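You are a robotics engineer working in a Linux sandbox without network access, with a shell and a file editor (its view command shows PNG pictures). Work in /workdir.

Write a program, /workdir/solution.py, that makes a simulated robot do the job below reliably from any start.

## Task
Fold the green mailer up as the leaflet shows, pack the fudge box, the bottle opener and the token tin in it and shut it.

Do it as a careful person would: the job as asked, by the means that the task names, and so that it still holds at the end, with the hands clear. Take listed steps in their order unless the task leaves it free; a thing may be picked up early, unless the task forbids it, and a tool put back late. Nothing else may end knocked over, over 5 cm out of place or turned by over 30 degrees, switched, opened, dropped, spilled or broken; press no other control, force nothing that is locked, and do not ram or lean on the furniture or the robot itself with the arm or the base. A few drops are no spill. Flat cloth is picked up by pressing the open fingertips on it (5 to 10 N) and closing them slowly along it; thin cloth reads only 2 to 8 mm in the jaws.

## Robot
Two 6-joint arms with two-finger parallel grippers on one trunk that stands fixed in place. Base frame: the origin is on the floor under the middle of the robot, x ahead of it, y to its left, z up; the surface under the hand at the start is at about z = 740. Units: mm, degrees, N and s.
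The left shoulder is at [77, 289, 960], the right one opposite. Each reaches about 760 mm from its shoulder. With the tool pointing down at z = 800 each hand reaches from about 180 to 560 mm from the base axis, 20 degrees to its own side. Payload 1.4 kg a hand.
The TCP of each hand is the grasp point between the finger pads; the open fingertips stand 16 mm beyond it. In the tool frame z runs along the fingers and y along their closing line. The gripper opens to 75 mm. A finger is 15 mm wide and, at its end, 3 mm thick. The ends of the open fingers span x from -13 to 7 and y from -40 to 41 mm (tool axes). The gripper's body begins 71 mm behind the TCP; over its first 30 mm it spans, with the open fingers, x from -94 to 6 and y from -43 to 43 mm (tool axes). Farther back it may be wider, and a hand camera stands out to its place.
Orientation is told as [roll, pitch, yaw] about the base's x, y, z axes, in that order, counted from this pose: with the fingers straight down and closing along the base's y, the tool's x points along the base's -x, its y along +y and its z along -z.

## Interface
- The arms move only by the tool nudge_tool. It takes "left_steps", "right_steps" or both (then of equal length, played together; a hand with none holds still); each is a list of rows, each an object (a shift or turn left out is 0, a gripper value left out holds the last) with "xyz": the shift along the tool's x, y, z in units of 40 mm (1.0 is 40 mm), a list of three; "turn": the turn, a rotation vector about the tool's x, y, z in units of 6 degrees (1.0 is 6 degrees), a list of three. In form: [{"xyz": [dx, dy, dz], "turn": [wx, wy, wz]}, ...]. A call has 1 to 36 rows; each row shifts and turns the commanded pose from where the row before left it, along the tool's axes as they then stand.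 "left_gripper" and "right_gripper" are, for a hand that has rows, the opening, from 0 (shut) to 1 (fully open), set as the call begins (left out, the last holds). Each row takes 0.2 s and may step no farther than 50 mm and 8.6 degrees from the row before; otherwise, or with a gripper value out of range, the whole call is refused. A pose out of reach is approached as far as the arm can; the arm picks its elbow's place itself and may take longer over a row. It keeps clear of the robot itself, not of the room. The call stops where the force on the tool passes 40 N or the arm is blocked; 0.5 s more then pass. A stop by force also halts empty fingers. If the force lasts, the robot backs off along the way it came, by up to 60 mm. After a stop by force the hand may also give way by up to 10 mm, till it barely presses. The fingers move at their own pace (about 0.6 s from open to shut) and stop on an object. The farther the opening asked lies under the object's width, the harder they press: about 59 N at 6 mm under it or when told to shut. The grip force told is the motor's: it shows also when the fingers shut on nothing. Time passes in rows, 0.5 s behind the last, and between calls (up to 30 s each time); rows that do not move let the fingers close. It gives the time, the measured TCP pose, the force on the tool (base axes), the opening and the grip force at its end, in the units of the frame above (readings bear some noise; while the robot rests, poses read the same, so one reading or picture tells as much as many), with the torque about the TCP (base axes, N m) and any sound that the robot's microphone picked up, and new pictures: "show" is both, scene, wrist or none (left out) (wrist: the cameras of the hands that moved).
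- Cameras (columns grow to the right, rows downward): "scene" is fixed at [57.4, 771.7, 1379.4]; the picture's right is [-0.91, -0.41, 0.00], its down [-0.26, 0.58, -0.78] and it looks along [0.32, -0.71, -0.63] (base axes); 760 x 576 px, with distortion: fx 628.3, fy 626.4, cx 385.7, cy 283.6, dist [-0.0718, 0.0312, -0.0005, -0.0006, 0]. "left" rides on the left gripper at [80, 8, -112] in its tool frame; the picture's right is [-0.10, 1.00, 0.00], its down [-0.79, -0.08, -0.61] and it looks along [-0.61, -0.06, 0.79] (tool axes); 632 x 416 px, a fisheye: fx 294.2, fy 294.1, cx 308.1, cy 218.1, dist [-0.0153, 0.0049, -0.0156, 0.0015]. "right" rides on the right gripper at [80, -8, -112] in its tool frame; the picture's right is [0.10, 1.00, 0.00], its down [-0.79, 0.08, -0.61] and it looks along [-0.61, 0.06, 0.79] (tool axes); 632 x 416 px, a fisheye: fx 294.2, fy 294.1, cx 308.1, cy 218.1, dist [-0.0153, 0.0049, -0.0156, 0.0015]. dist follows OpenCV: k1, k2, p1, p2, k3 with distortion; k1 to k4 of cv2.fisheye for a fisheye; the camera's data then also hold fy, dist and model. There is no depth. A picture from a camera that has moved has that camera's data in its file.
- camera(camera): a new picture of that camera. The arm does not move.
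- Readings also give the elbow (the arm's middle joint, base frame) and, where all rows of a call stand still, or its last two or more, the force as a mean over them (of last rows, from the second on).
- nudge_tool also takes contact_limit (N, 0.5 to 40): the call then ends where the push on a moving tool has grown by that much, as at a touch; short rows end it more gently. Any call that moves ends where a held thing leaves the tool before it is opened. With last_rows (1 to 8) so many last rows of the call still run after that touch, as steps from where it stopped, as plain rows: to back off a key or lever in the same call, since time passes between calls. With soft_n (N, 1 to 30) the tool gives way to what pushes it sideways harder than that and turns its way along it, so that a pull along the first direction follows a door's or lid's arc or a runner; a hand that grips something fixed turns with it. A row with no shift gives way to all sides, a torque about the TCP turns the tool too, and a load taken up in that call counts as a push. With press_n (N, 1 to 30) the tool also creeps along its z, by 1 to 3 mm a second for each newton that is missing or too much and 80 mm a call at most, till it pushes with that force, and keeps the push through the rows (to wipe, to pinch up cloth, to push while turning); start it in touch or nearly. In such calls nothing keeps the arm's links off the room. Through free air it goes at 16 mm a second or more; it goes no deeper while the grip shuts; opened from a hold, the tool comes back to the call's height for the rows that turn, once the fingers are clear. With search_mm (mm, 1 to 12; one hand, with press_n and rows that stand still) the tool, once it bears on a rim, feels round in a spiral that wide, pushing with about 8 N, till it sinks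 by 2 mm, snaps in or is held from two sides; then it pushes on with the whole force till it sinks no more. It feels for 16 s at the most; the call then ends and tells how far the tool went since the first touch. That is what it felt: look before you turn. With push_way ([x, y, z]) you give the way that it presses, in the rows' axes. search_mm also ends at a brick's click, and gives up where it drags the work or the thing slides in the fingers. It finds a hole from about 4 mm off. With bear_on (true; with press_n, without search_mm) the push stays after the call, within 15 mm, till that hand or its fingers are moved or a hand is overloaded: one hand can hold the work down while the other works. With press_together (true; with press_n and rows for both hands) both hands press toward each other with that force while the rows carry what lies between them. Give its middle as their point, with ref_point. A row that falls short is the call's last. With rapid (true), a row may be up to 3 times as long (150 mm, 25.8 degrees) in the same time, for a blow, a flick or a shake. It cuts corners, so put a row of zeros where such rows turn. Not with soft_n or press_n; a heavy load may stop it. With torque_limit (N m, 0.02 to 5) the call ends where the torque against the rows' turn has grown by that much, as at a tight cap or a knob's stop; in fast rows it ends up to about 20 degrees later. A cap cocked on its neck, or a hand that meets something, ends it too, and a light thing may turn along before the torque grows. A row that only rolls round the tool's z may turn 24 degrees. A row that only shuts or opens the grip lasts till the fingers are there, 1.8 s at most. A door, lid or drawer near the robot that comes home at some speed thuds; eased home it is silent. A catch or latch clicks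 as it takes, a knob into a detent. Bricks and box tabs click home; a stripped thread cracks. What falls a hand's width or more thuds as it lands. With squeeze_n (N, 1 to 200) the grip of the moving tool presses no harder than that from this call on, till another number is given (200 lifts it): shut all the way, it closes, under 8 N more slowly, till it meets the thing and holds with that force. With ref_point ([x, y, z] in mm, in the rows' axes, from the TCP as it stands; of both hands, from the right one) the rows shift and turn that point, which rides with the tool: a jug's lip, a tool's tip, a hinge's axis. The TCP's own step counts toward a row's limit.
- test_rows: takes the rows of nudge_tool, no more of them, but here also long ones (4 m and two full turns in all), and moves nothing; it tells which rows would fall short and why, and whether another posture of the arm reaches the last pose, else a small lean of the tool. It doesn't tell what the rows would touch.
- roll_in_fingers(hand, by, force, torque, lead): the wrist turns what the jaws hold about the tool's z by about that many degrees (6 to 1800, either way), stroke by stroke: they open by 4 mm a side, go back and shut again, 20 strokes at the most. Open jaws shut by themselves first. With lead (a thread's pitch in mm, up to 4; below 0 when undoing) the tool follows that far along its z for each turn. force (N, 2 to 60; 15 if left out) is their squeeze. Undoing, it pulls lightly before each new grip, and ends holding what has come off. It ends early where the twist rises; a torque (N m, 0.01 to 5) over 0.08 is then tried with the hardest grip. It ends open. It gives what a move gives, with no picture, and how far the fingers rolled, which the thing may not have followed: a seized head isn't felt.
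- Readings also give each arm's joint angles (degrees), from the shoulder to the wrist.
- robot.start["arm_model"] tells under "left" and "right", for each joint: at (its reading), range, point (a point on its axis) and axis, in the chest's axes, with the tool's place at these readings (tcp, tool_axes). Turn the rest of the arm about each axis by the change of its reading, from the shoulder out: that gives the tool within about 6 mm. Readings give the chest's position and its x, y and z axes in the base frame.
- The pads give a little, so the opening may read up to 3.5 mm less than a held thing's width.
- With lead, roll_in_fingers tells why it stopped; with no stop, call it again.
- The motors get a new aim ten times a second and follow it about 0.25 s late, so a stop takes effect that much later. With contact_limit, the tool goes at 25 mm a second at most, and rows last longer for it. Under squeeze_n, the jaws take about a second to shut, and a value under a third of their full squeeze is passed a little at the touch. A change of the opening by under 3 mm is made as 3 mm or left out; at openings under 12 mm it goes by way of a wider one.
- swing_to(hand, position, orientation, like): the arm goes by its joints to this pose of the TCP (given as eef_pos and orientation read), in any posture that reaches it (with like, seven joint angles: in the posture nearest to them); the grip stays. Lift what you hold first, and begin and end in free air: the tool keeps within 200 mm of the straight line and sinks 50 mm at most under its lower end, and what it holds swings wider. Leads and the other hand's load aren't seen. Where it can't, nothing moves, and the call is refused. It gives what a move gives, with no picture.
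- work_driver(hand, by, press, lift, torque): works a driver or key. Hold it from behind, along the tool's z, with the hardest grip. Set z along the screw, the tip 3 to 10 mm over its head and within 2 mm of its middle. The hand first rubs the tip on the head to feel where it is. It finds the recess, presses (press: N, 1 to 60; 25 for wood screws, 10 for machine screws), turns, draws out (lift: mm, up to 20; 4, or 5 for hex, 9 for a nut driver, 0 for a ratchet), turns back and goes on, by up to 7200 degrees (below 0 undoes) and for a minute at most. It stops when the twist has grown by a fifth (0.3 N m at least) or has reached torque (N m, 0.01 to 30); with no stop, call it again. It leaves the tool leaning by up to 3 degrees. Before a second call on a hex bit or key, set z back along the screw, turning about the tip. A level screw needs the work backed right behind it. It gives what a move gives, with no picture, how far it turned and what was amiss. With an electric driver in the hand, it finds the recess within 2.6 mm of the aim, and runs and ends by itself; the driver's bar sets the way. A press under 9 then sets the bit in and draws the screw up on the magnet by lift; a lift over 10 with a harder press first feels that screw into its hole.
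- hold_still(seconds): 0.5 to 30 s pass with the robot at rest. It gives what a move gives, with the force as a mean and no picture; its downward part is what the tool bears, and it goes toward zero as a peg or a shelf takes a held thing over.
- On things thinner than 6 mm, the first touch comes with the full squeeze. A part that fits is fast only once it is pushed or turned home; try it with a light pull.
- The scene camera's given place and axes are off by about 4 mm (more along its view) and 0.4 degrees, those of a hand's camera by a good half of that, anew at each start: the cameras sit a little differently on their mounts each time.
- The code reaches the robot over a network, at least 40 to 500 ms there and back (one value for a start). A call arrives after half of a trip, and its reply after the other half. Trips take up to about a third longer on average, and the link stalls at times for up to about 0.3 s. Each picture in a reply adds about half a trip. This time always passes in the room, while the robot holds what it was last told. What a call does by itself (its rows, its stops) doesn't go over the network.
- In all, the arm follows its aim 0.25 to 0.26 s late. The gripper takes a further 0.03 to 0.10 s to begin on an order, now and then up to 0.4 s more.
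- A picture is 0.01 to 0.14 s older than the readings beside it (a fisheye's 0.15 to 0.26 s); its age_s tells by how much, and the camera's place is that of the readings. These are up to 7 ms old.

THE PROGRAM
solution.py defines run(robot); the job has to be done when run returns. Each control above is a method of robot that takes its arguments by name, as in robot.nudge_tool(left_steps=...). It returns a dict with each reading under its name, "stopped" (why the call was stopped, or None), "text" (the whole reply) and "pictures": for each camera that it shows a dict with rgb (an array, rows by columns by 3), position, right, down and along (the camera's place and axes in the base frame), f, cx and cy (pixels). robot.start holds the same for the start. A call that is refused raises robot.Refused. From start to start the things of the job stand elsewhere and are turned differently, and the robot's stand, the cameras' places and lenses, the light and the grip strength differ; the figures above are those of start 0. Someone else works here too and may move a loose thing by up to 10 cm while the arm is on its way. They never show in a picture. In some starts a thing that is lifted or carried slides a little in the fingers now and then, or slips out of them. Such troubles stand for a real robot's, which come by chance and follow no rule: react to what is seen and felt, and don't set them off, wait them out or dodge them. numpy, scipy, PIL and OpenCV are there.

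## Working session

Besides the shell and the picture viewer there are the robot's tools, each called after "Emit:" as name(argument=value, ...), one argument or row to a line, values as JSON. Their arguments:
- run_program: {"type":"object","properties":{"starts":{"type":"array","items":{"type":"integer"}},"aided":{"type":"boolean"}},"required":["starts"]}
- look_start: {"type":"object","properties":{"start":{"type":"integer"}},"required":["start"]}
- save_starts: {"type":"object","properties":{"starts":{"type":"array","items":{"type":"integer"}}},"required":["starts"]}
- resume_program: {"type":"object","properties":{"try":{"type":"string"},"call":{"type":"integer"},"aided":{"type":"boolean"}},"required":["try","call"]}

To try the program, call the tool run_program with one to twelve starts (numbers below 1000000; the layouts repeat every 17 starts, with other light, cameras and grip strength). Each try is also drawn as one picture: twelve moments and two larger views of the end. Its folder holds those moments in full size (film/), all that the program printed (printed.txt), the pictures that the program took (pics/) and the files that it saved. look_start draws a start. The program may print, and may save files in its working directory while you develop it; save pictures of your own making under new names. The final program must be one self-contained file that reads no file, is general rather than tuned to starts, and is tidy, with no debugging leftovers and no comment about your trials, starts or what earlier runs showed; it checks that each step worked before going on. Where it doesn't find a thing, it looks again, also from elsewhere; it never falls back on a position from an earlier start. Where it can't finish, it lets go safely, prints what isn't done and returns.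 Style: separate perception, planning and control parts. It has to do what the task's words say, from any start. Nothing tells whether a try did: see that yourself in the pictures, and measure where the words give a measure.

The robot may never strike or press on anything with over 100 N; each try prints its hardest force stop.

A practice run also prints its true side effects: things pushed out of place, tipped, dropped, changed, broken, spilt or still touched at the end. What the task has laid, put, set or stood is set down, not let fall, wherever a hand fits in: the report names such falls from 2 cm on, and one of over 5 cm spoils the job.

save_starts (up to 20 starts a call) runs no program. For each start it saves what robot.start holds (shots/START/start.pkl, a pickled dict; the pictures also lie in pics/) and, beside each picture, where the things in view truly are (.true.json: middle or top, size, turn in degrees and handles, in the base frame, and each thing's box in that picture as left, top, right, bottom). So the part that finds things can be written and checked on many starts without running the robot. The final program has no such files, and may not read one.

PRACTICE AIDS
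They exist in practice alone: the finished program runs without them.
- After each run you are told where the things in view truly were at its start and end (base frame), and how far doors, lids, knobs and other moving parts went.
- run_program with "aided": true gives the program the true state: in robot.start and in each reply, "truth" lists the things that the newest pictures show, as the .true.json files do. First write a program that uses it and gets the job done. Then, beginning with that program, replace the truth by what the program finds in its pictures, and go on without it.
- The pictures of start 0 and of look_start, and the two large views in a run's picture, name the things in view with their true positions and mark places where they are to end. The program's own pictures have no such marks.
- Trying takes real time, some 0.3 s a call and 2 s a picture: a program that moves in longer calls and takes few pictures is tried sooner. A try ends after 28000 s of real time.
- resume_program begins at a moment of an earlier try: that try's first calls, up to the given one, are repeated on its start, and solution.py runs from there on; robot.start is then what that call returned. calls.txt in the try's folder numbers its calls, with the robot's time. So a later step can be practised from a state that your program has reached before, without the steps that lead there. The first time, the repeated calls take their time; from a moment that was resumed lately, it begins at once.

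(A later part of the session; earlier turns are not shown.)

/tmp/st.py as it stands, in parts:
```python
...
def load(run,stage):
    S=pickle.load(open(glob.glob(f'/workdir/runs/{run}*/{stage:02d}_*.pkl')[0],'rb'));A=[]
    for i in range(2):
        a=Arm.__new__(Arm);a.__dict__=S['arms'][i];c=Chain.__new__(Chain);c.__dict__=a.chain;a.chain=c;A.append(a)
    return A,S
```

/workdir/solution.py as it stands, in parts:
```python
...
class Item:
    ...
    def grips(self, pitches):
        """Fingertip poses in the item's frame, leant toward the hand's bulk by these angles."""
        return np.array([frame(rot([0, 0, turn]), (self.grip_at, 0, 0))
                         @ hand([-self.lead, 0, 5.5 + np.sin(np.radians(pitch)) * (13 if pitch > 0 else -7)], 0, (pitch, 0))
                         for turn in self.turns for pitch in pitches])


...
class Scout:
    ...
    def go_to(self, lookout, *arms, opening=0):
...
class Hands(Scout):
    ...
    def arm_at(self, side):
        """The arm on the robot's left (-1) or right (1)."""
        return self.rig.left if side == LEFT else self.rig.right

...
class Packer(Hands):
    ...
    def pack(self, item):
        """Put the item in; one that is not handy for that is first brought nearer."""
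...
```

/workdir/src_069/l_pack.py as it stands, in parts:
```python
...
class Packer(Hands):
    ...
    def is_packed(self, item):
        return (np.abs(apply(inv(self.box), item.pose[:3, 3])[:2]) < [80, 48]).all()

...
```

```bash
cd /workdir && cat x/dev.py; for f in runs/06[5-8]_*/log.txt; do echo $f; grep -i "^==\|stage\|^---" $f | head -3; done | head -30; python3 - <<'E'
import pickle
L=pickle.load(open('/workdir/layouts.pkl','rb'))
print(type(L), list(L.items())[0] if isinstance(L,dict) else L[0])
E
```

```text
JOB=None;DRY=globals().get('DRY',False);TRUTH={};GAUGE=np.eye(4);NV=[0]
TN={'front':'front wall','back':'back wall','lid':'lid','tuck':'tuck flap'}
for _s,_n in((-1,'left'),(1,'right')):
    for _k,_v in{'front ear':'front ear','back ear':'back ear','outer':'outer wall','top':'wall top','inner':'inner wall','wing':'lid wing'}.items(): TN[_k,_s]=f'{_n} {_v}'
def short(k): return k if isinstance(k,str) else 'LxR'[k[1]+1]+''.join(w[0] for w in k[0].split())
def tpose(n):
    t=TRUTH.get(n);return None if t is None else GAUGE@flat_pose(*t['centre'][:2],t['yaw'])
def tangles(): return {k:TRUTH['green mailer '+v]['now'] for k,v in TN.items() if 'green mailer '+v in TRUTH}
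def note(t,arm=None,bench=None):
    rig=JOB.rig;x=[]
    if arm:
        B=bench.frame[:3,:3].T
        x=[bench.tip(arm),'lag',B@gap(arm.goal,arm.pose)[:3],'w',arm.width,'F',[int(np.linalg.norm(a.force)) for a in rig.arms]]
    log(round(rig.reply['t'],1),t,*x,tru(rig.reply))
    if any(x['name']=='green mailer' and x['centre'][2]<700 for x in rig.reply.get('truth',[])): raise Fatal('fell')
class Fatal(Exception): pass
def note_item(item):
    p=tpose(item.name)
    if p is not None: log('   item err',item.name,gap(item.pose,p)[[0,1,5]],'z',TRUTH[item.name]['centre'][2],'tilt',TRUTH[item.name]['tilt'])
_take=Rig.take
def _t(self,reply):
    _take(self,reply)
    for l in reply.get('text','').split('\n'):
        if l.strip() and not l.startswith(('t:','left','right','chest','truth','stops so','stopped in')) and not DRY: log('  TXT',reply.get('t'),l[:150])
Rig.take=_t
_look=Rig.look;SAVED=open('views.pkl','wb');LOOKS=[]
def _l(self,arm):
    v=_look(self,arm);TRUTH.update({t['name']:t for t in self.seen.get('truth',[])});NV[0]+=1;v.n=NV[0];v.truth={t['name']:t for t in self.seen.get('truth',[])}
    if not DRY:
        pickle.dump(dict(kind='view',n=NV[0],t=self.reply['t'],arm=arm.name,pose=v.pose,q=v.q,wood=arm.wood,mount=arm.mount,width=arm.width,truth=self.seen.get('truth'),gauge=GAUGE,
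            pic=dict(self.seen['pictures'][arm.name],rgb=cv2.imencode('.png',np.uint8(v.rgb),[cv2.IMWRITE_PNG_COMPRESSION,1])[1])),SAVED);SAVED.flush()
    return v
Rig.look=_l
_measure=Scout.measure
def _m(self,views,changes,most=0.25):
    TRUTH.clear();[TRUTH.update(v.truth) for v in views];LOOKS[:]=[v.n for v in views];box,angles=self.box,dict(self.angles);t0=time.process_time()
    if DRY: self.angles.update(changes)
    ok=_measure(self,views,changes,most);M,A=tpose('green mailer'),tangles()
    if DRY: self.box,self.angles=box,{**angles,**changes}
    pickle.dump(dict(kind='measure',views=list(LOOKS),box=box,angles=angles,changes=changes,M=M,A=A,stage=STAGE[0]),SAVED);SAVED.flush()
    log(round(self.rig.reply['t'],1),'SEEN' if ok else 'UNSEEN',self.box[:2,3],round(yaw_of(self.box),1),' '.join(f'{short(k)}:{self.angles[k]:.0f}' for k in CREASES if k in changes or abs(self.angles[k]-angles[k])>3),f'cpu {time.process_time()-t0:.1f}')
    if M is not None:
        e=gap(self.box,M)[[0,1,5]];bad={short(k):(round(self.angles[k]),round(a)) for k,a in A.items() if abs(self.angles[k]-a)>3}
        log('   ERR',e,bad)
        if TRUTH['green mailer']['centre'][2]<700: raise Fatal('fell')
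        if OVERRIDE:
            if np.abs(e).max()>4 or not ok: self.box=M;log('   override pose')
            for k,a in A.items():
                if abs(self.angles[k]-a)>6 or not ok: self.angles[k]=a
            return True
    return ok
Scout.measure=_m;STAGE=['']
class Spy:
    def __init__(s,r): s.r=r
    def __getattr__(s,k): return getattr(s.r,k)
    def camera(s,**k): Rig.seen=s.r.camera(**k);return Rig.seen
    def swing_to(s,**k):
        try: return s.r.swing_to(**k)
        except s.r.Refused as e: log('refused',e);raise
def run(robot):
    global JOB,GAUGE
    robot=Spy(robot)
    if FROM:
        S=pickle.load(open(FROM,'rb'));rig=Rig.__new__(Rig);rig.robot=robot;rig.reply=robot.start;rig.load=None;rig.clicks=0;job=Job(rig)
        for i,n in enumerate(('left','right')):
            a=Arm.__new__(Arm);a.__dict__=S['arms'][i];c=Chain.__new__(Chain);c.__dict__=a.chain;a.chain=c;setattr(rig,n,a)
        rig.arms=[rig.left,rig.right];job.__dict__.update(S['job']);GAUGE=S['gauge'];job.table=Table.__new__(Table);job.table.__dict__=S['table']
        for it,p in zip(job.items,S['poses']): it.pose=p
    else: job=Job(Rig(robot));rig=job.rig
    JOB=job
    if DRY: robot.sync(rig)
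    def mark(n):
        STAGE[0]=n
        pickle.dump(dict(arms=[dict(a.__dict__,chain=a.chain.__dict__) for a in rig.arms],job={k:v for k,v in job.__dict__.items() if k not in('rig','items','table')},
            poses=[i.pose for i in job.items],table=job.table.__dict__,gauge=GAUGE,t=rig.reply['t']),open(n.replace(' ','_')+'.pkl','wb'))
        log('==',n,rig.reply['t'])
    n='survey'
    try:
        if not FROM:
            job.survey();M=tpose('green mailer')
            if M is not None: GAUGE=job.box@inv(M)
            log('SURVEY',job.box[:2,3],yaw_of(job.box),'gauge',gap(GAUGE,np.eye(4))[[0,1,5]],job.table.__dict__)
            for it in job.items: note_item(it)
        on=not FROM
        for i,st in enumerate(job.stages()):
            on=on or i==FIRST
            if on:
                n=f'{i:02d} {st.name}';mark(n);job.achieve(st)
                if i==LAST: break
        mark('99 end');print('done',round(rig.reply['t']))
    except (Trouble,Fatal) as e: log('FAILED',n,e);print('failed',n,e)
runs/065_start218/log.txt
== 01 turn the blank 180.6
== 99 end 825.0
runs/067_start213/log.txt
== 00 clear the space 117.2
== 01 turn the blank 215.1
== 02 loosen the front wall 296.0
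runs/067_start230/log.txt
== 00 clear the space 95.7
== 01 turn the blank 173.5
== 02 loosen the front wall 277.4
runs/067_start235/log.txt
== 00 clear the space 111.8
== 01 turn the blank 144.5
== 02 loosen the front wall 243.6
runs/067_start252/log.txt
== 00 clear the space 102.8
== 01 turn the blank 133.2
== 02 loosen the front wall 250.5
runs/068_start229/log.txt
== 00 clear the space 105.0
== 01 turn the blank 157.8
== 02 loosen the front wall 203.6
runs/068_start230/log.txt
== 00 clear the space 95.3
== 01 turn the blank 171.3
== 02 loosen the front wall 233.7
runs/068_start235/log.txt
== 00 clear the space 112.0
== 01 turn the blank 145.4
<class 'dict'> (0, {'table': {'near': 167, 'far': 652, 'right': -510, 'left': 650}, 'green mailer': (362.0, 49.0, 65.0), 'fudge box': (244.0, 335.0, -111.0), 'bottle opener': (499.0, -297.0, -38.0), 'token tin': (206.0, -227.0, -25.0)})
```

```bash
cd /workdir && cat dry.py; cat runs/066_start238/printed.txt | cut -c1-250; head -5 runs/066_start238/calls.txt; wc -l runs/066_start238/calls.txt; cat src/b_kin.py
```

```text
"""kinematic stand-in: checks syntax, reach and row limits of solution.py"""
import sys;sys.stderr=sys.stdout
import sys,os,pickle,runpy,numpy as np
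D='/tmp/dry'+sys.argv[1];os.makedirs(D,exist_ok=True);os.chdir(D)
G=runpy.run_path('/workdir/solution.py');g=G['run'].__globals__
from scipy.spatial.transform import Rotation
p0=np.array([[-3,0,5,12],[-25,0,-35,25],[-43,25,-85,30],[-43,-25,-85,30],[-70,0,-85,28],[-43,0,-130,32],[85,8,-118,25],[30,0,-118,20],[-43,0,-166,35]],float)
RAD=np.r_[p0[:,3],35,30,35,36,45,45];NM=['tip','fing','bodyA','bodyB','bodyC','motor','cam','boom','j5','j5m','j5n','j4','fore1','fore2','fore3']
def sph(a,q):
    P,pts,ax=a.chain.links(q);c=g['apply'](P,p0[:,:3]*[1,1 if a.name=='left' else -1,1])
    j4,el=pts[3],pts[2];w=c[8];out=ax[4]*np.sign(ax[4]@(pts[4]-w))
    return np.vstack([c,w+65*out,j4+50*out,j4,j4+.2*(el-j4),j4+.45*(el-j4),j4+.7*(el-j4)])
WARN=[]
sys.path.insert(0,'/workdir');from hull import hull,ball
def polydist(o,p):
    a=o[None];b=np.roll(o,-1,0)[None];p=p[:,None];t=np.clip(((p-a)*(b-a)).sum(-1)/((b-a)**2).sum(-1),0,1)
    d=np.linalg.norm(p-a-t[...,None]*(b-a),axis=-1).min(1)
    c=((a[...,1]>p[...,1])!=(b[...,1]>p[...,1]))&(p[...,0]<(b[...,0]-a[...,0])*(p[...,1]-a[...,1])/(b[...,1]-a[...,1]+1e-9)+a[...,0])
    return np.where(c.sum(1)%2,0,d)
import traceback
def where():
    F=[f for f in traceback.extract_stack() if 'solution' in f.filename][1:];c=lambda f:f.line.replace("self.","").replace("rig.","")
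    F=[f for f in F if f.name not in("go_to","move","send","sweep","press","grip","travel","nudge_tool","settle","steer","drive","come_down","lift")]
    return F[-1].name+':'+c(F[-1])[:48]
class Robot:
    class Refused(Exception): pass
    def __init__(s,n):
        s.start=pickle.load(open(f'/workdir/shots/{n}/start.pkl','rb'));s.r=dict(s.start);s.n=0
        s.a={h:g['Arm'](h,s.start) for h in('left','right')}
    def sync(s,rig):
        for a in rig.arms: s.a[a.name].aim=a.aim;s.a[a.name].q=a.q
    def nudge_tool(s,**k):
        s.n+=1;T={};Q={'left':[],'right':[]}
        for h,a in s.a.items():
            rows=k.get(h+'_steps',[]);assert len(rows)<=36;T[h]=[] if rows else [sph(a,a.q)]
            for row in rows:
                d=np.array(row.get('xyz',[0,0,0]))*40;w=np.array(row.get('turn',[0,0,0]))*6
                assert np.linalg.norm(d)<=50 and np.linalg.norm(w)<=8.6,(d,w)
                a.aim=a.aim@g['frame'](g['rot'](w),d);q=a.chain.solve(a.aim,a.q)[0];f=g['FRICTION_LAG'];a.q=np.clip(a.q,q-f,q+f);T[h].append(sph(a,a.q));Q[h].append(a.q)
            P=a.chain.read_pose(a.q);s.r[h+'_eef_pos']=P[:3,3];s.r[h+'_orientation']=Rotation.from_matrix(P[:3,:3]@g['DOWN']).as_euler('xyz',degrees=True)
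            s.r[h+'_joint angles']=np.insert(a.q,2,0)
            if h+'_gripper' in k:
                s.r[h+'_gripper_width']=75*k[h+'_gripper'];f=sys._getframe()
                while f and f.f_code.co_name!='take_up': f=f.f_back
                if f and k[h+'_gripper']==0: s.r[h+'_gripper_width']=f.f_locals['item'].grip_width
                if 'grip_card' in [x.name for x in traceback.extract_stack()]: s.r[h+'_gripper_width']=2.5
                if 'lock_tabs' in [x.name for x in traceback.extract_stack()] and k[h+'_gripper']==0: s.r[h+'_gripper_width']=9
                s.r['heard']='click'
        d=np.linalg.norm(np.array(T['left'])[:,:,None]-np.array(T['right'])[:,None],axis=-1)-RAD[:,None]-RAD
        if d.min()<22: i=np.unravel_index(d.argmin(),d.shape);WARN.append(f"{where()}: {d.min():.0f} {NM[i[1]]}-{NM[i[2]]}")
        for h in T:
            c=np.array(T[h])[...,:3];d=np.linalg.norm(np.maximum(0,np.maximum(c-[163,440,855],[-200,-440,815]-c)),axis=-1)-RAD
            if d.min()<22: WARN.append(f"{where()}: stand {d.min():.0f} {h} {NM[d.min(0).argmin()]}")
            J=g.get('JOB')
            if J and J.table and Q[h]:
                c=np.array(T[h])[...,:3];d=(LAY['table']['far']-c[...,0])*.87+(c[...,2]-740)*.5-RAD;d[np.abs(c[...,1]-50)>300]=99
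                if d.min()<15: WARN.append(f"{where()}: leaflet {d.min():.0f} {h} {NM[d.min(0).argmin()]}")
            if J and J.angles['back']>5 and Q[h]:
                a=s.a[h];H=hull(s.r[h+'_gripper_width'],1 if h=='left' else -1);PP=g['panel_poses'](J.angles)
                err=J.rig.left.errors if h=='left' else J.rig.right.errors
                qs=np.array(Q[h]);qs=np.vstack([qs,(qs[1:]+qs[:-1])/2]);TP=a.chain.true_pose(qs,err);best={}
                C={k:np.einsum('nij,pj->npi',TP[:,:3,:3],v)+TP[:,None,:3,3] for k,v in H.items()}
                off=TP[:,:3,3]-a.chain.read_pose(qs)[:,:3,3];S=np.array([sph(a,q) for q in qs])+off[:,None]
                for i in range(9,14): C[NM[i]]=S[:,i,None]+ball((0,0,0),RAD[i])
                for n in J.__dict__.get('avoid',('lid','tuck',('wing',1),('wing',-1))):
                    for kk,c in C.items():
                        if kk=='tip': continue
                        L=g['apply'](np.linalg.inv(J.box@PP[n]),c.reshape(-1,3));L=L[np.abs(L[:,2])<15]
                        if len(L):
                            d=np.hypot(L[:,2]-1.3,polydist(np.array(g['PANELS'][n][3]),L[:,:2])).min()
                            if d<10 and d<best.get(n,(99,))[0]: best[n]=(d,kk)
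                if best: WARN.append(f"{where()}: {h} "+' '.join(f'{n}:{k}={d:.0f}' for n,(d,k) in best.items()))
                z=min((c[...,2].min()-740,k) for k,c in C.items() if k!='tip')
                if z[0]<4: WARN.append(f"{where()}: {h} table {z[1]}={z[0]:.0f}")
        s.r['t']+=.7+.2*max(len(k.get(h+'_steps',[])) for h in s.a);return dict(s.r)
    def camera(s,camera):
        import cv2
        a=s.a[camera];pic=dict(s.start['pictures'][camera]);v=g['View'](pic);v.pose=a.chain.true_pose(a.q,g['ERROR_MEAN'])@a.mount;J=g['JOB'];ap=g['apply']
        im=np.empty(v.rgb.shape,np.uint8);im[:]=(120,103,90)
        def poly(P,o,z,c):
            p=g['outline_points'](o,8);cv2.fillPoly(im,[np.int32(v.project(ap(P,np.c_[p,np.full(len(p),z)]))[0]*8)],c,cv2.LINE_8,3)
        t=LAY['table'];poly(g['flat_pose'](0,0,0),[(t['near'],t['right']),(t['far'],t['right']),(t['far'],t['left']),(t['near'],t['left'])],0,(150,100,55))
        M=J.box if J.table else g['flat_pose'](*LAY['green mailer'])
        for k,P in g['panel_poses'](J.angles).items(): poly(M@P,g['PANELS'][k][3],2.6,(50,68,42))
        for it in J.items:
            P=g['flat_pose'](*LAY[it.name]) if it.pose is None else it.pose
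            for part in it.parts:
                for z in np.linspace(part.bottom,part.top,5): poly(P,part.outlines[0],z,{3:(190,152,99),4:(100,52,26),5:(90,30,22),6:(120,103,90)}[part.colours[0]])
        pic['rgb']=im;s.r['t']+=.5;return dict(s.r,pictures={camera:pic})
    def swing_to(s,hand,position,orientation):
        s.a[hand].aim=g['frame'](Rotation.from_euler('xyz',orientation,degrees=True).as_matrix()@g['DOWN'],position);return s.nudge_tool(**{hand+'_steps':[{}]})
    def hold_still(s,seconds): s.r['t']+=seconds;return dict(s.r)
    def test_rows(s,**k): return dict(s.r,text='ok')
r=Robot(int(sys.argv[1]) if len(sys.argv)>1 else 16)
LAY=pickle.load(open('/workdir/layouts.pkl','rb'))[int(sys.argv[1])]
if 'JOB' not in g:
    _i=g['Job'].__init__;_m=g['Scout'].measure
    def init(s,rig): _i(s,rig);g['JOB']=s;r.sync(rig)
    def meas(s,views,changes,most=.25):
        box,angles=s.box,dict(s.angles);s.angles.update(changes);ok=_m(s,views,changes,most);s.box,s.angles=box,{**angles,**changes};return ok
    g['Job'].__init__=init;g['Scout'].measure=meas
g['DRY']=True;g['STIFFNESS']*=1000
g['run'](r);print('dry ok',r.n,'calls',round(r.r['t']),'s')
W={}
for w in dict.fromkeys(WARN): k,v=w.split(': ',1) if w.count(': ')==1 else w.rsplit(': ',1);W.setdefault(k,[]).append(v)
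for k,v in W.items(): 'turn_square:move({arm: blend' in k or print(k,'=>',' | '.join(v)[:130])
Backing off from the step to pack the token tin: stopped in row 4 (right hand): the held thing left the tool; the commanded pose is now the measured one
Backing off from the step to pack the token tin: the right hand cannot reach [ 380. -243.  810.]
The mailer is folded, packed and shut.
1 2.2 s nudge_tool
2 2.4 s camera
3 2.9 s camera
4 5.0 s nudge_tool
5 5.2 s camera
618 runs/066_start238/calls.txt


# ======================================================================
# Model: the arm's kinematics, and how the true hand differs from its reading
# ======================================================================

JOINTS = [0, 1, 3, 4, 5, 6]
STIFFNESS = np.radians([80, 80, 80, 40, 10, 10])           # N m per degree
FRICTION_LAG = np.array([0.3, 1.25, 0.9, 0.7, 0.7, 0.55])  # degrees
BACKLASH = 0.14
MIDDLE_POSTURE = np.array([0.0, 40, 90, 50, 90, 0])
# joint zeros (6), base shift and turn (6), tool shift and turn (6), sag of joints 2 to 5 (4)
ERROR_SPREAD = np.array([1, 1, 1, 4, 1, 1, 15, 15, 8, 1, 1.5, 1, 2, 2, 2, .3, .3, .3, .05, .08, .3, .5])
ERROR_MEAN = np.concatenate([np.zeros(18), [0.03, 0.03, 0.5, 0.8]])


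class Chain:
    """Forward and inverse kinematics of one arm; all methods take batches."""

    def __init__(self, model, chest):
        self.at = np.array(model["at"])[JOINTS]
        self.limits = np.array(model["range"])[JOINTS]
        self.points = np.array(model["point"])[JOINTS] + chest
        self.axes = unit(np.array(model["axis"])[JOINTS])
        axes = Rotation.from_matrix(np.array(model["tool_axes"]).T).as_matrix()
        self.tool = frame(axes, np.array(model["tcp"]) + chest)

    def links(self, q):
        """The tool's pose, and a point and the axis of each joint."""
        turns = rot((q - self.at)[..., None] * self.axes)
        moves = frame(turns, self.points - (turns @ self.points[..., None])[..., 0])
        pose, points, axes = frame(origin=np.zeros(q.shape[:-1] + (3,))), [], []
        for i in range(6):
            points.append(pose[..., :3, :3] @ self.points[i] + pose[..., :3, 3])
            axes.append(pose[..., :3, :3] @ self.axes[i])
            pose = pose @ moves[..., i, :, :]
        return pose @ self.tool, np.stack(points, -2), np.stack(axes, -2)

    def read_pose(self, q):
        return self.links(q)[0]

    def jacobian(self, q, tool_point=(0, 0, 0)):
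        """Shift (mm) and turn (degrees) per degree of each joint."""
        pose, points, axes = self.links(q)
        at = pose[..., :3, :3] @ np.asarray(tool_point, float) + pose[..., :3, 3]
        return np.swapaxes(np.concatenate([np.radians(np.cross(axes, at[..., None, :] - points)), axes], -1), -1, -2)

    def weight_torque(self, q):
        pose, points, axes = self.links(q)
        hand = pose[..., :3, :3] @ np.array([-43.0, 0, -110]) + pose[..., :3, 3]
        masses = [(points[..., 1:3, :].mean(-2), 1.3, 1), (points[..., 2:4, :].mean(-2), 1.0, 2),
                  (points[..., 4, :], 0.4, 3), (hand, 1.0, 5)]
        return sum((np.cross(c[..., None, :] - points, [0, 0, -9.81e-3 * kg]) * axes).sum(-1) * (np.arange(6) <= last)
                   for c, kg, last in masses)

    def true_pose(self, q, errors):
        sag = self.weight_torque(q) * np.insert(errors[..., 18:22], [0, 4], 0, -1)
        base = frame(origin=errors[..., 6:9]) @ turn_about(self.points[0], errors[..., 9:12])
        return base @ self.read_pose(q + errors[..., :6] + sag) @ frame(rot(errors[..., 15:18]), errors[..., 12:15])

    def solve(self, poses, q, errors=None):
        """Joint angles for the poses (true ones, given errors), and by how much each is missed; the place counts most."""
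        q = np.broadcast_to(q, poses.shape[:-2] + (6,)).copy()
        scale = np.repeat([1, 0.6], 3)
        low, high = self.limits[:, 0] + 2, self.limits[:, 1] - 2
        for _ in range(40):
            miss = gap(poses, self.read_pose(q) if errors is None else self.true_pose(q, errors)) * scale
            if np.abs(miss).max() < 0.01:
                break
            j = self.jacobian(q) * scale[:, None]
            pull = miss[..., None, :] @ j
            j = j * ~((q[..., None, :] <= low) & (pull < 0) | (q[..., None, :] >= high) & (pull > 0))
            jt = np.swapaxes(j, -1, -2)
            step = np.linalg.solve(jt @ j + 0.002 * np.eye(6), jt @ miss[..., None])[..., 0]
            step /= np.maximum(1, np.abs(step).max(-1, keepdims=True) / 25)
            q = np.clip(q + step, low, high)
        return q, np.linalg.norm(miss, axis=-1)
```

```bash
cd /workdir && python3 - <<'E'
import pickle
L=pickle.load(open('/workdir/layouts.pkl','rb'))
for k,v in L.items(): print(k,v)
E
```

```text
0 {'table': {'near': 167, 'far': 652, 'right': -510, 'left': 650}, 'green mailer': (362.0, 49.0, 65.0), 'fudge box': (244.0, 335.0, -111.0), 'bottle opener': (499.0, -297.0, -38.0), 'token tin': (206.0, -227.0, -25.0)}
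1 {'table': {'near': 255, 'far': 740, 'right': -510, 'left': 650}, 'green mailer': (428.0, 87.0, -89.0), 'fudge box': (593.0, 320.0, -144.0), 'bottle opener': (352.0, -376.0, 141.0), 'token tin': (316.0, -199.0, 134.0)}
2 {'table': {'near': 255, 'far': 740, 'right': -510, 'left': 650}, 'green mailer': (480.0, 88.0, 176.0), 'fudge box': (513.0, 330.0, -172.0), 'bottle opener': (519.0, -334.0, 176.0), 'token tin': (366.0, -216.0, 48.0)}
3 {'table': {'near': 183, 'far': 668, 'right': -510, 'left': 650}, 'green mailer': (362.0, -13.0, -122.0), 'fudge box': (423.0, 450.0, 77.0), 'bottle opener': (504.0, -336.0, -177.0), 'token tin': (307.0, -312.0, -152.0)}
4 {'table': {'near': 135, 'far': 620, 'right': -510, 'left': 650}, 'green mailer': (391.0, -108.0, 26.0), 'fudge box': (374.0, 326.0, -40.0), 'bottle opener': (487.0, -338.0, -63.0), 'token tin': (236.0, -382.0, 33.0)}
5 {'table': {'near': 271, 'far': 756, 'right': -510, 'left': 650}, 'green mailer': (438.0, 137.0, -97.0), 'fudge box': (392.0, 455.0, -19.0), 'bottle opener': (437.0, -274.0, -105.0), 'token tin': (622.0, -96.0, 67.0)}
6 {'table': {'near': 245, 'far': 730, 'right': -510, 'left': 650}, 'green mailer': (432.0, 162.0, -70.0), 'fudge box': (340.0, 460.0, -114.0), 'bottle opener': (330.0, -302.0, 149.0), 'token tin': (610.0, -87.0, -169.0)}
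7 {'table': {'near': 279, 'far': 764, 'right': -510, 'left': 650}, 'green mailer': (503.0, -48.0, 42.0), 'fudge box': (526.0, 233.0, -97.0), 'bottle opener': (704.0, -279.0, 90.0), 'token tin': (425.0, -353.0, -107.0)}
8 {'table': {'near': 143, 'far': 628, 'right': -510, 'left': 650}, 'green mailer': (345.0, 14.0, 34.0), 'fudge box': (379.0, 346.0, -140.0), 'bottle opener': (462.0, -395.0, -26.0), 'token tin': (408.0, -217.0, -125.0)}
9 {'table': {'near': 287, 'far': 772, 'right': -510, 'left': 650}, 'green mailer': (465.0, -42.0, -127.0), 'fudge box': (629.0, 309.0, -124.0), 'bottle opener': (508.0, -359.0, 39.0), 'token tin': (377.0, -327.0, -23.0)}
10 {'table': {'near': 215, 'far': 700, 'right': -510, 'left': 650}, 'green mailer': (324.0, -12.0, -110.0), 'fudge box': (531.0, 264.0, 11.0), 'bottle opener': (663.0, -306.0, -46.0), 'token tin': (442.0, -341.0, -125.0)}
11 {'table': {'near': 263, 'far': 748, 'right': -510, 'left': 650}, 'green mailer': (427.0, 99.0, -111.0), 'fudge box': (590.0, 409.0, -154.0), 'bottle opener': (382.0, -332.0, -71.0), 'token tin': (284.0, -234.0, -24.0)}
12 {'table': {'near': 127, 'far': 612, 'right': -510, 'left': 650}, 'green mailer': (320.0, -74.0, -67.0), 'fudge box': (413.0, 294.0, -107.0), 'bottle opener': (252.0, -273.0, -6.0), 'token tin': (302.0, -360.0, -76.0)}
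13 {'table': {'near': 195, 'far': 680, 'right': -510, 'left': 650}, 'green mailer': (353.0, 192.0, -72.0), 'fudge box': (340.0, 485.0, 43.0), 'bottle opener': (323.0, -199.0, 148.0), 'token tin': (607.0, 9.0, -68.0)}
14 {'table': {'near': 215, 'far': 700, 'right': -510, 'left': 650}, 'green mailer': (497.0, 50.0, 108.0), 'fudge box': (325.0, 502.0, 54.0), 'bottle opener': (376.0, -274.0, -70.0), 'token tin': (330.0, -409.0, -48.0)}
15 {'table': {'near': 127, 'far': 612, 'right': -510, 'left': 650}, 'green mailer': (299.0, 82.0, -84.0), 'fudge box': (444.0, 465.0, -110.0), 'bottle opener': (511.0, -310.0, -37.0), 'token tin': (380.0, -174.0, -165.0)}
16 {'table': {'near': 335, 'far': 820, 'right': -510, 'left': 650}, 'green mailer': (448.0, 8.0, -94.0), 'fudge box': (599.0, 433.0, 173.0), 'bottle opener': (699.0, -274.0, -14.0), 'token tin': (587.0, -212.0, 62.0)}
```

```bash
cd /workdir && ls runs/066_start238 runs/066_start238/film; ls runs/066_start238/pics | tail -60 | tr '\n' ' '; sed -n '440,530p' runs/066_start238/calls.txt | tr '\n' ';'
```

```text
runs/066_start238:
calls.txt
film
film.png
pics
printed.txt
solution.py

runs/066_start238/film:
00_0s.png
01_40s.png
02_84s.png
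03_126s.png
04_177s.png
05_246s.png
06_347s.png
07_485s.png
08_668s.png
09_783s.png
10_921s.png
11_1032s.png
490_right.json 490_right.png 492_right.json 492_right.png 503_right.json 503_right.png 504_left.json 504_left.png 513_right.json 513_right.png 516_left.json 516_left.png 517_right.json 517_right.png 519_right.json 519_right.png 533_left.json 533_left.png 534_right.json 534_right.png 536_right.json 536_right.png 549_left.json 549_left.png 550_right.json 550_right.png 553_right.json 553_right.png 563_right.json 563_right.png 564_left.json 564_left.png 575_right.json 575_right.png 578_left.json 578_left.png 579_right.json 579_right.png 594_left.json 594_left.png 595_right.json 595_right.png 609_left.json 609_left.png 610_right.json 610_right.png 628_left.json 628_left.png 629_right.json 629_right.png 644_left.json 644_left.png 663_left.json 663_left.png 664_right.json 664_right.png 673_left.json 673_left.png 674_right.json 674_right.png 440 737.8 s camera;441 738.0 s camera;442 741.1 s nudge_tool;443 741.2 s camera;444 742.9 s nudge_tool;445 743.9 s nudge_tool;446 744.9 s nudge_tool;447 746.1 s nudge_tool;448 747.7 s nudge_tool;449 749.8 s nudge_tool;450 750.6 s nudge_tool;451 752.0 s nudge_tool;452 756.6 s nudge_tool;453 756.8 s camera;454 757.0 s camera;455 760.0 s nudge_tool;456 761.0 s nudge_tool;457 762.1 s nudge_tool;458 763.1 s nudge_tool;459 765.1 s nudge_tool;460 766.8 s nudge_tool;461 769.4 s nudge_tool;462 770.6 s nudge_tool;463 770.7 s camera;464 773.1 s nudge_tool;465 777.7 s nudge_tool;466 777.8 s camera;467 778.1 s camera;468 781.5 s nudge_tool;469 781.7 s camera;470 783.2 s nudge_tool;471 784.2 s nudge_tool;472 785.2 s nudge_tool;473 786.9 s nudge_tool;474 788.7 s nudge_tool;475 789.5 s nudge_tool;476 792.0 s nudge_tool;477 792.8 s swing_to;478 793.6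 s swing_to;479 796.0 s nudge_tool;480 797.2 s nudge_tool;481 800.3 s nudge_tool;482 800.4 s camera;483 800.6 s camera;484 804.1 s nudge_tool;485 804.4 s camera;486 806.0 s nudge_tool;487 807.0 s nudge_tool;488 808.0 s nudge_tool;489 809.6 s nudge_tool;490 811.4 s nudge_tool;491 812.2 s nudge_tool;492 813.6 s nudge_tool;493 815.6 s nudge_tool;494 816.7 s nudge_tool;495 818.1 s nudge_tool;496 820.8 s nudge_tool;497 823.5 s nudge_tool;498 823.6 s camera;499 823.8 s camera;500 829.0 s nudge_tool;501 829.1 s camera;502 830.7 s nudge_tool;503 831.7 s nudge_tool;504 832.7 s nudge_tool;505 833.8 s nudge_tool;506 835.4 s nudge_tool;507 837.2 s nudge_tool;508 838.0 s nudge_tool;509 839.4 s nudge_tool;510 841.0 s nudge_tool;511 841.2 s camera;512 841.4 s camera;513 843.8 s nudge_tool;514 844.8 s nudge_tool;515 845.9 s nudge_tool;516 846.9 s nudge_tool;517 848.9 s nudge_tool;518 849.9 s nudge_tool;519 851.0 s nudge_tool;520 852.6 s nudge_tool;521 855.0 s nudge_tool;522 856.0 s nudge_tool;523 856.1 s camera;524 857.9 s nudge_tool;525 862.5 s nudge_tool;526 862.6 s camera;527 862.8 s camera;528 867.3 s nudge_tool;529 869.0 s nudge_tool;530 870.0 s nudge_tool;
```

```bash
cd /workdir && cat > x/reach2.py <<'E'
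"""where does packing raise 'cannot reach' although plan_carry accepted it"""
import sys,pickle,runpy,itertools,numpy as np,traceback
from multiprocessing import Pool
G=runpy.run_path(sys.argv[1] if len(sys.argv)>1 else '/workdir/solution.py');g=G['run'].__globals__
start=pickle.load(open('/workdir/shots/0/start.pkl','rb'))
class R:
    class Refused(Exception): pass
    def hold_still(s,seconds): return {}
R.start=start
Arm,Rig,Job=g['Arm'],g['Rig'],g['Job']
def send(s,aims,grips=None,**o):
    for a,q in aims.items(): a.q=a.aim_q=a.goal_q
    for a,w in (grips or {}).items(): a.width=w if w else W[0]
W=[9]
Rig.send=send;Rig.take=lambda s,r:None;Rig.look=lambda s,a:None;Rig.settle=lambda s,*a,**k:None
Job.measure=lambda s,*a:False;Job.search=lambda s,i:None
g['find_item']=lambda v,i,p,r:(0.5,p)
def one(a):
    i,x,y,yaw,bx,by,bt=a
    j=Job(Rig(R()));j.box=g['flat_pose'](bx,by,-90+bt);j.go_to(g['STAND_BACK'])
    j.angles.update({'front':88,'back':88,'lid':-6,'tuck':18})
    for s in(1,-1): j.angles.update({('outer',s):90,('top',s):90,('inner',s):90,('back ear',s):89,('front ear',s):89})
    it=j.items[i];j.items[-1].pose=g['flat_pose'](400,-400,0);it.pose=g['flat_pose'](x,y,yaw);W[0]=it.grip_width
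    arm=j.arm_at(it.side);slots=g['flat_pose'](it.slot[0]*j.items[-1].side,it.slot[1],it.turns,g['BOARD']);ob=g['panel_edges'](j.box,j.angles)
    p=g['plan_carry'](arm,it,it.grips([0]),j.box@slots,ob,-it.side*j.box[:3,0])
    if p is None: return '.'
    try: j.pack(it)
    except g['Trouble'] as e:
        F=[f for f in traceback.extract_tb(e.__traceback__) if f.name in('put_in','take_up','approach')]
        return f'{F[-1].name}:{F[-1].line[:60]} {e}'
    return 'o'
if __name__=='__main__':
    rng=np.random.default_rng(0);J=[]
    for i in range(3):
        for _ in range(160):
            s=1 if i==0 else -1
            J.append((i,rng.uniform(200,560),s*rng.uniform(170,520),rng.uniform(-180,180),rng.uniform(385,435),rng.uniform(-20,20),rng.uniform(-6,6)))
    with Pool(4) as P: O=P.map(one,J)
    for i in range(3): print(i,{k:sum(1 for a,o in zip(J,O) if a[0]==i and (o==k or k=='x' and len(o)>1)) for k in '.ox'})
    for a,o in zip(J,O):
        if len(o)>1: print(np.round(a),o)
E
nproc; time python3 x/reach2.py
```

```text
2
0 {'.': 40, 'o': 120, 'x': 0}
1 {'.': 46, 'o': 114, 'x': 0}
2 {'.': 17, 'o': 143, 'x': 0}
real	0m40.646s
user	1m18.299s
sys	0m0.199s
```

```bash
cd /workdir && cat > x/reach3.py <<'E'
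import sys;sys.path.insert(0,'/workdir/x')
from reach2 import *
rng=np.random.default_rng(1)
J=[(2,386+rng.uniform(-12,12),-240+rng.uniform(-12,12),rng.uniform(-180,180),rng.uniform(385,425),rng.uniform(-20,20),rng.uniform(-6,6)) for _ in range(150)]
with Pool(2) as P: O=P.map(one,J)
print({k:sum(1 for a,o in zip(J,O) if (o==k or k=='x' and len(o)>1)) for k in '.ox'})
for a,o in zip(J,O):
    if len(o)>1: print(np.round(a),o)
E
time python3 x/reach3.py; diff <(sed -n '/^def plan_carry/,/^def wall_force/p;/def travel/,/def press/p;/def joints_for/,/def plan/p' runs/066_start238/solution.py) <(sed -n '/^def plan_carry/,/^def wall_force/p;/def travel/,/def press/p;/def joints_for/,/def plan/p' solution.py); python3 - <<'E'
import json,glob
for n in (489,490,492,503,504,513,516,517,519):
    for f in glob.glob(f'/workdir/runs/066_start238/pics/{n}_*.json'):
        d=json.load(open(f));print(f[-14:],[round(v) for v in d['position']],[round(v,2) for v in d['along']],[round(v,2) for v in d['right']])
E
```

```text
{'.': 0, 'o': 150, 'x': 0}
/489_left.json [303, 235, 1087] [0.62, -0.05, -0.78] [0.04, 1.0, -0.03]
490_right.json [299, -235, 1083] [0.66, 0.05, -0.75] [-0.06, 1.0, 0.01]
492_right.json [391, -377, 925] [0.56, -0.37, -0.74] [0.55, 0.83, -0.0]
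503_right.json [396, -318, 958] [0.02, 0.63, -0.77] [-1.0, -0.06, -0.08]
/504_left.json [304, 235, 1087] [0.62, -0.04, -0.78] [0.04, 1.0, -0.03]
513_right.json [396, -66, 958] [-0.02, 0.65, -0.76] [-0.99, -0.1, -0.06]
/516_left.json [305, 235, 1088] [0.62, -0.04, -0.78] [0.03, 1.0, -0.03]
517_right.json [297, -234, 1082] [0.66, 0.04, -0.75] [-0.06, 1.0, -0.0]
519_right.json [241, -249, 938] [0.02, 0.04, -1.0] [0.29, 0.96, 0.05]
real	0m16.724s
user	0m31.257s
sys	0m0.084s
```

```bash
cd /workdir && sed -n '/^class Table/,/^def /p' solution.py | head -50; python3 - <<'E'
import json,glob,re
F=sorted(glob.glob('/workdir/runs/066_start238/pics/*_right.json'),key=lambda f:int(re.findall(r'(\d+)_right',f)[0]))
for f in F[-22:]:
    d=json.load(open(f));print(f[-14:],[round(v) for v in d['position']],[round(v,2) for v in d['along']],[round(v,2) for v in d['right']])
E
```

```text
class Table:
    """The open part of the table top: from its near edge to the leaflet's foot, and from its right to its left edge."""

    def __init__(self, views):
        xs, ys = np.arange(60, 1000, 8), np.arange(-720, 721, 8)
        colours = np.array([view.colours_at(flat_pose(xs[:, None], ys, 0)[..., :3, 3]) for view in views])
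        votes = np.sign((colours == WOOD).sum(0) - (colours == GREY).sum(0)) + 0.02 * (colours == GREEN).any(0) - 0.01
        ahead = votes.cumsum(0)
        self.near = np.median(xs[ahead[xs < 500].argmin(0)][np.abs(ys) < 450]) + 4
        self.far = np.percentile(xs[xs > 500][ahead[xs > 500].argmax(0)][np.abs(ys) < 180], 25)
        across = votes[(xs > self.near + 30) & (xs < 520)].cumsum(1)
        self.right, self.left = np.median(ys[across.argmin(1)]), np.median(ys[across.argmax(1)])

    def room(self, points):
        """How far points lie inside the open part."""
        x, y = np.moveaxis(points[..., :2], -1, 0)
        return np.minimum.reduce([x - self.near, self.far - x, y - self.right, self.left - y])


def rim_edges(view, camera, reach):
369_right.json [299, -234, 1082] [0.66, 0.04, -0.75] [-0.06, 1.0, 0.0]
423_right.json [297, -233, 1082] [0.65, 0.04, -0.76] [-0.05, 1.0, 0.01]
461_right.json [297, -235, 1083] [0.65, 0.04, -0.76] [-0.05, 1.0, 0.01]
475_right.json [298, -235, 1083] [0.66, 0.05, -0.75] [-0.06, 1.0, 0.01]
490_right.json [299, -235, 1083] [0.66, 0.05, -0.75] [-0.06, 1.0, 0.01]
492_right.json [391, -377, 925] [0.56, -0.37, -0.74] [0.55, 0.83, -0.0]
503_right.json [396, -318, 958] [0.02, 0.63, -0.77] [-1.0, -0.06, -0.08]
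513_right.json [396, -66, 958] [-0.02, 0.65, -0.76] [-0.99, -0.1, -0.06]
517_right.json [297, -234, 1082] [0.66, 0.04, -0.75] [-0.06, 1.0, -0.0]
519_right.json [241, -249, 938] [0.02, 0.04, -1.0] [0.29, 0.96, 0.05]
534_right.json [297, -232, 1080] [0.67, 0.03, -0.74] [-0.05, 1.0, 0.0]
536_right.json [240, -250, 937] [0.03, 0.05, -1.0] [0.29, 0.95, 0.05]
550_right.json [299, -232, 1083] [0.68, 0.04, -0.73] [-0.05, 1.0, 0.01]
553_right.json [331, -307, 931] [0.13, 0.62, -0.77] [-0.99, 0.12, -0.07]
563_right.json [363, -313, 960] [0.22, 0.64, -0.74] [-0.94, -0.07, -0.34]
575_right.json [379, -133, 959] [0.22, 0.66, -0.72] [-0.94, -0.06, -0.34]
579_right.json [296, -232, 1082] [0.66, 0.05, -0.75] [-0.06, 1.0, 0.01]
595_right.json [297, -234, 1081] [0.66, 0.04, -0.75] [-0.06, 1.0, 0.0]
610_right.json [296, -234, 1082] [0.66, 0.04, -0.75] [-0.06, 1.0, 0.0]
629_right.json [296, -233, 1083] [0.67, 0.04, -0.74] [-0.05, 1.0, 0.01]
664_right.json [296, -233, 1084] [0.67, 0.04, -0.74] [-0.05, 1.0, 0.01]
674_right.json [296, -232, 1085] [0.68, 0.04, -0.73] [-0.05, 1.0, 0.01]
```

```bash
cd /workdir && cat > x/reach4.py <<'E'
"""move_aside for things that lie awkwardly: does the carrying raise 'cannot reach'"""
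import sys;sys.path.insert(0,'/workdir/x')
from reach2 import *
def two(a):
    i,x,y,yaw,bx,near,seed=a
    j=Job(Rig(R()));j.box=g['flat_pose'](bx,0,-90);rng=np.random.default_rng(int(seed))
    for arm in j.rig.arms: arm.errors=g['ERROR_MEAN']+0.7*g['ERROR_SPREAD']*rng.normal(size=22)*(np.arange(22)<18)
    j.go_to(g['STAND_BACK']);T=g['Table'].__new__(g['Table']);T.near,T.far,T.right,T.left=near,near+485,-510,650;j.table=T
    j.angles.update({'front':88,'back':88,'lid':-6,'tuck':18})
    for s in(1,-1): j.angles.update({('outer',s):90,('top',s):90,('inner',s):90,('back ear',s):89,('front ear',s):89})
    for it in j.items: it.pose=j.box.copy()
    it=j.items[i];it.pose=g['flat_pose'](x,y,yaw);W[0]=it.grip_width;trail=''
    for _ in range(3):
        j.go_to(g['STAND_BACK']);before=it.pose
        try: j.pack(it)
        except g['Trouble'] as e:
            F=[f for f in traceback.extract_tb(e.__traceback__) if f.name in('put_in','take_up','approach','set_down','move_aside','drag_item')]
            return trail+f'{F[-1].name}:{F[-1].line[:60]} {e}'
        if j.is_packed(it): return 'o'
        if it.pose is before: return '.'
        trail+='>'
    return 'never packed'
Job.spot=lambda s,i,v:True
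if __name__=='__main__':
    rng=np.random.default_rng(1)
    J=[(2,206+rng.uniform(-12,12),-227+rng.uniform(-12,12),rng.uniform(-180,180),rng.uniform(395,415),167,k) for k in range(40)]
    for k in range(160):
        i=k%3;near=rng.uniform(125,335);s=1 if i==0 else -1
        J.append((i,near+rng.uniform(35,400),s*rng.uniform(200,480),rng.uniform(-180,180),rng.uniform(395,425),near,k))
    with Pool(2) as P: O=P.map(two,J)
    print({k:sum(1 for a,o in zip(J,O) if (o==k or k=='x' and len(o)>1)) for k in '.ox'})
    for a,o in zip(J,O):
        if len(o)>1: print(np.round(a),o)
E
time python3 x/reach4.py
```

```text
{'.': 11, 'o': 186, 'x': 3}
[   2.  203. -229.   59.  404.  167.   29.] move_aside:return self.drag_item(arm, item, plan_drag(arm, item, spot,  the token tin is out of reach
[   2.  203. -218.  167.  414.  159.   26.] set_down:self.set_free(arm, item.grip_width + 20) the right hand cannot reach [ 382. -226.  810.]
[   1.  351. -253.  165.  419.  190.  124.] put_in:rig.move({arm: self.box @ above @ grip}, rest=2) the right hand cannot reach [397.  23. 830.]
real	0m39.585s
user	1m17.778s
sys	0m0.105s
```

```bash
cd /workdir && python3 x/reach.py p0 p1 p2 2>&1 | cut -c1-150; python3 - <<'E'
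import pickle
s=pickle.load(open('/workdir/shots/0/start.pkl','rb'));print(s['arm_model']['right']['range'])
import glob,numpy as np
np.set_printoptions(precision=1,suppress=True,linewidth=170)
for f in sorted(glob.glob('/workdir/runs/06[4-8]*/99_end.pkl')):
    S=pickle.load(open(f,'rb'));print(f[14:26],S['job']['box'][:2,3],S['arms'][1]['errors'][:12])
E
```

```text
== p0
385    0/ 16 l4        |    0/ 16 l4        |    0/ 16 l4        |    0/ 16 l4        |    0/ 16 l4       
400    0/ 16 l4        |    0/ 16 l4        |    0/ 16 l4        |    0/ 16 l4        |    0/ 16 l4       
415    0/ 16 l4        |    0/ 16 l4        |    0/ 16 l4        |    0/ 16 l4        |    0/ 16 l4       
430    0/ 16 l4        |    0/ 16 l4        |    0/ 16 l4        |    0/ 16 l4        |    0/ 16 l4       
440    0/ 16 l4        |    0/ 16 l4        |    0/ 16 l4        |    0/ 16 l4        |    0/ 16 l4       
450    0/ 16 l4        |    0/ 16 l4        |    0/ 16 l4        |    0/ 16 l4        |    0/ 16 l4       
460    0/ 16 l4        |    0/ 16 l4        |   99/  0  noplan |    0/ 16 l4        |    0/ 16 l4       
470    0/ 16 l4        |    0/ 16 l4        |   99/  0  noplan |    0/ 16 l4        |    0/ 16 l4       
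== p1
385    0/ 16 r4        |    0/ 16 r4        |    0/ 16 r4        |    0/ 16 r4        |    0/ 16 r4       
400    0/ 16 r4        |    0/ 15 r4        |    0/ 16 r4        |    0/ 16 r4        |    0/ 16 r4       
415    0/ 16 r4        |    0/ 11 r4        |    0/ 16 r4        |    0/ 16 r4        |    0/ 16 r4       
430    0/ 14 r4        |    0/  6 r4        |    0/ 16 r4        |    0/ 16 r4        |    0/ 12 r4       
440    0/ 12 r4        |    8/  2 r4 put_in |    0/ 16 r4        |    0/ 14 r4        |    0/  9 r4       
450    0/  8 r4        |    2/  2 r4 put_in |    0/ 15 r4        |    0/ 12 r4        |    0/  3 r4       
460    0/  3 r4        |   99/  0  noplan |    0/ 13 r4        |    0/  8 r4        |    1/  2 r4 put_in
470    6/  2 r4 put_in |   99/  0  noplan |    0/  9 r4        |    0/  2 r4        |   21/  2 r4 put_in
== p2
385    0/ 16 r4        |    0/ 16 r4        |    0/ 16 r4        |    0/ 16 r4        |    0/ 16 r4       
400    0/ 16 r4        |    0/ 16 r4        |    0/ 16 r4        |    0/ 16 r4        |    0/ 16 r4       
415    0/ 16 r4        |    0/ 16 r4        |    0/ 16 r4        |    0/ 16 r4        |    0/ 16 r4       
430    0/ 16 r4        |    0/ 14 r4        |    0/ 16 r4        |    0/ 16 r4        |    0/ 16 r4       
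440    0/ 16 r4        |    0/ 14 r4        |    0/ 16 r4        |    0/ 16 r4        |    0/ 16 r4       
450    0/ 14 r4        |    0/ 14 r4        |    0/ 16 r4        |    0/ 14 r4        |    0/ 14 r4       
460    0/ 14 r4        |    0/ 14 r4        |    0/ 16 r4        |    0/ 14 r4        |    0/ 14 r4       
470    0/ 14 r4        |    0/  8 r6        |    0/ 14 r4        |    0/ 14 r4        |    0/ 14 r4       
[[-148.0, 173.0], [-88.0, 118.0], [0.0, 0.0], [2.0, 175.0], [-88.0, 88.0], [2.0, 178.0], [-118.0, 118.0]]
064_start212 [397.3 -86.1] [ 0.1 -0.3  0.6  0.8 -0.7  0.7  3.2  1.2 -2.3 -0.1 -0.6  0.1]
064_start214 [423.5  -3.2] [ 0.2  0.6  0.9 -0.7  0.8 -1.7 -1.6  2.7  0.6 -0.2 -1.6  0.2]
064_start215 [407.  -51.6] [-0.   0.4  0.1 -1.5 -1.  -0.5 -2.4 -1.2  2.6 -0.3 -1.1 -0. ]
065_start218 [410.2  -6.4] [ 0.1  0.2  0.2 -3.9 -0.2  0.8 -2.5  0.9  4.6 -0.2 -0.9  0.1]
067_start213 [419.8   3.8] [ 0.   0.2  0.2 -2.  -1.2  0.7 -1.1 -1.6  3.7 -0.2 -0.6  0. ]
067_start230 [414.6  -5.6] [ 0.1  0.1  0.3 -2.2 -1.2  0.6 -1.   0.2  3.8 -0.2 -0.5  0.1]
067_start235 [418.6   2.6] [ 0.2  0.6  0.1 -3.8 -0.2  0.9 -3.5 -0.   5.9 -0.2 -1.   0.2]
067_start252 [416.6   4.7] [ 0.1  0.5  0.1 -3.8 -0.2  0.9 -3.2  0.5  5.7 -0.1 -0.9  0.1]
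068_start229 [423.9   1.5] [ 0.2 -0.2  0.5  0.8 -0.7  0.8  3.3  0.5 -1.3 -0.1 -0.7  0.2]
068_start235 [426.    3.9] [ 0.2  0.6  0.  -3.7 -0.2  0.8 -3.3 -0.2  5.2 -0.1 -1.1  0.2]
068_start252 [421.5  -1.7] [ 0.1  0.4  0.  -3.7 -0.2  0.9 -3.   0.3  5.1 -0.2 -1.   0.1]
```

```bash
cd /workdir && sed -n 1,75p src/a_geom.py
```

```text
"""Fold the green mailer as its leaflet shows, pack the three things in it and shut it.

The hand cameras first calibrate both arms on the flat blank. The job then runs as a list of stages;
after each try at a stage the mailer is measured anew, and the stage is repeated until it holds.

Parts: geometry, models (arm, mailer, things), perception, planning, control.
"""
from collections import namedtuple
from contextlib import suppress
from functools import partial

import cv2
import numpy as np
from scipy import ndimage, spatial
from scipy.spatial.transform import Rotation


class Trouble(Exception):
    """A step did not work."""


# ======================================================================
# Geometry: poses are 4 x 4 matrices, lengths in mm, angles in degrees
# ======================================================================

DOWN = np.diag([-1.0, 1.0, -1.0])
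UP = np.array([0.0, 0, 1])
TABLE_Z = 740.0
inv = np.linalg.inv


def rot(vector):
    """Rotation matrices from rotation vectors."""
    v = np.radians(np.asarray(vector, float))
    return Rotation.from_rotvec(v.reshape(-1, 3)).as_matrix().reshape(v.shape[:-1] + (3, 3))


def unrot(matrix):
    """Rotation vectors from rotation matrices."""
    m = np.asarray(matrix)[..., :3, :3]
    return np.degrees(Rotation.from_matrix(m.reshape(-1, 3, 3)).as_rotvec()).reshape(m.shape[:-2] + (3,))


def frame(rotation=np.eye(3), origin=(0, 0, 0)):
    rotation, origin = np.asarray(rotation, float), np.asarray(origin, float)
    pose = np.zeros(np.broadcast_shapes(rotation.shape[:-2], origin.shape[:-1]) + (4, 4))
    pose[..., :3, :3], pose[..., :3, 3], pose[..., 3, 3] = rotation, origin, 1
    return pose


def shift(x, y, z):
    return frame(origin=(x, y, z))


def turn_about(point, vector):
    r = rot(vector)
    return frame(r, point - r @ np.asarray(point, float))


def flat_pose(x, y, yaw, z=TABLE_Z):
    """A level frame; as a rule it lies on the table."""
    return frame(rot(np.multiply.outer(yaw, UP)), np.stack(np.broadcast_arrays(x, y, z), -1))


def yaw_of(pose):
    return np.degrees(np.arctan2(pose[1, 0], pose[0, 0]))


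def laid_flat(pose):
    return flat_pose(pose[0, 3], pose[1, 3], yaw_of(pose))


def wrap(angle, period=360):
    return (angle + period / 2) % period - period / 2
```

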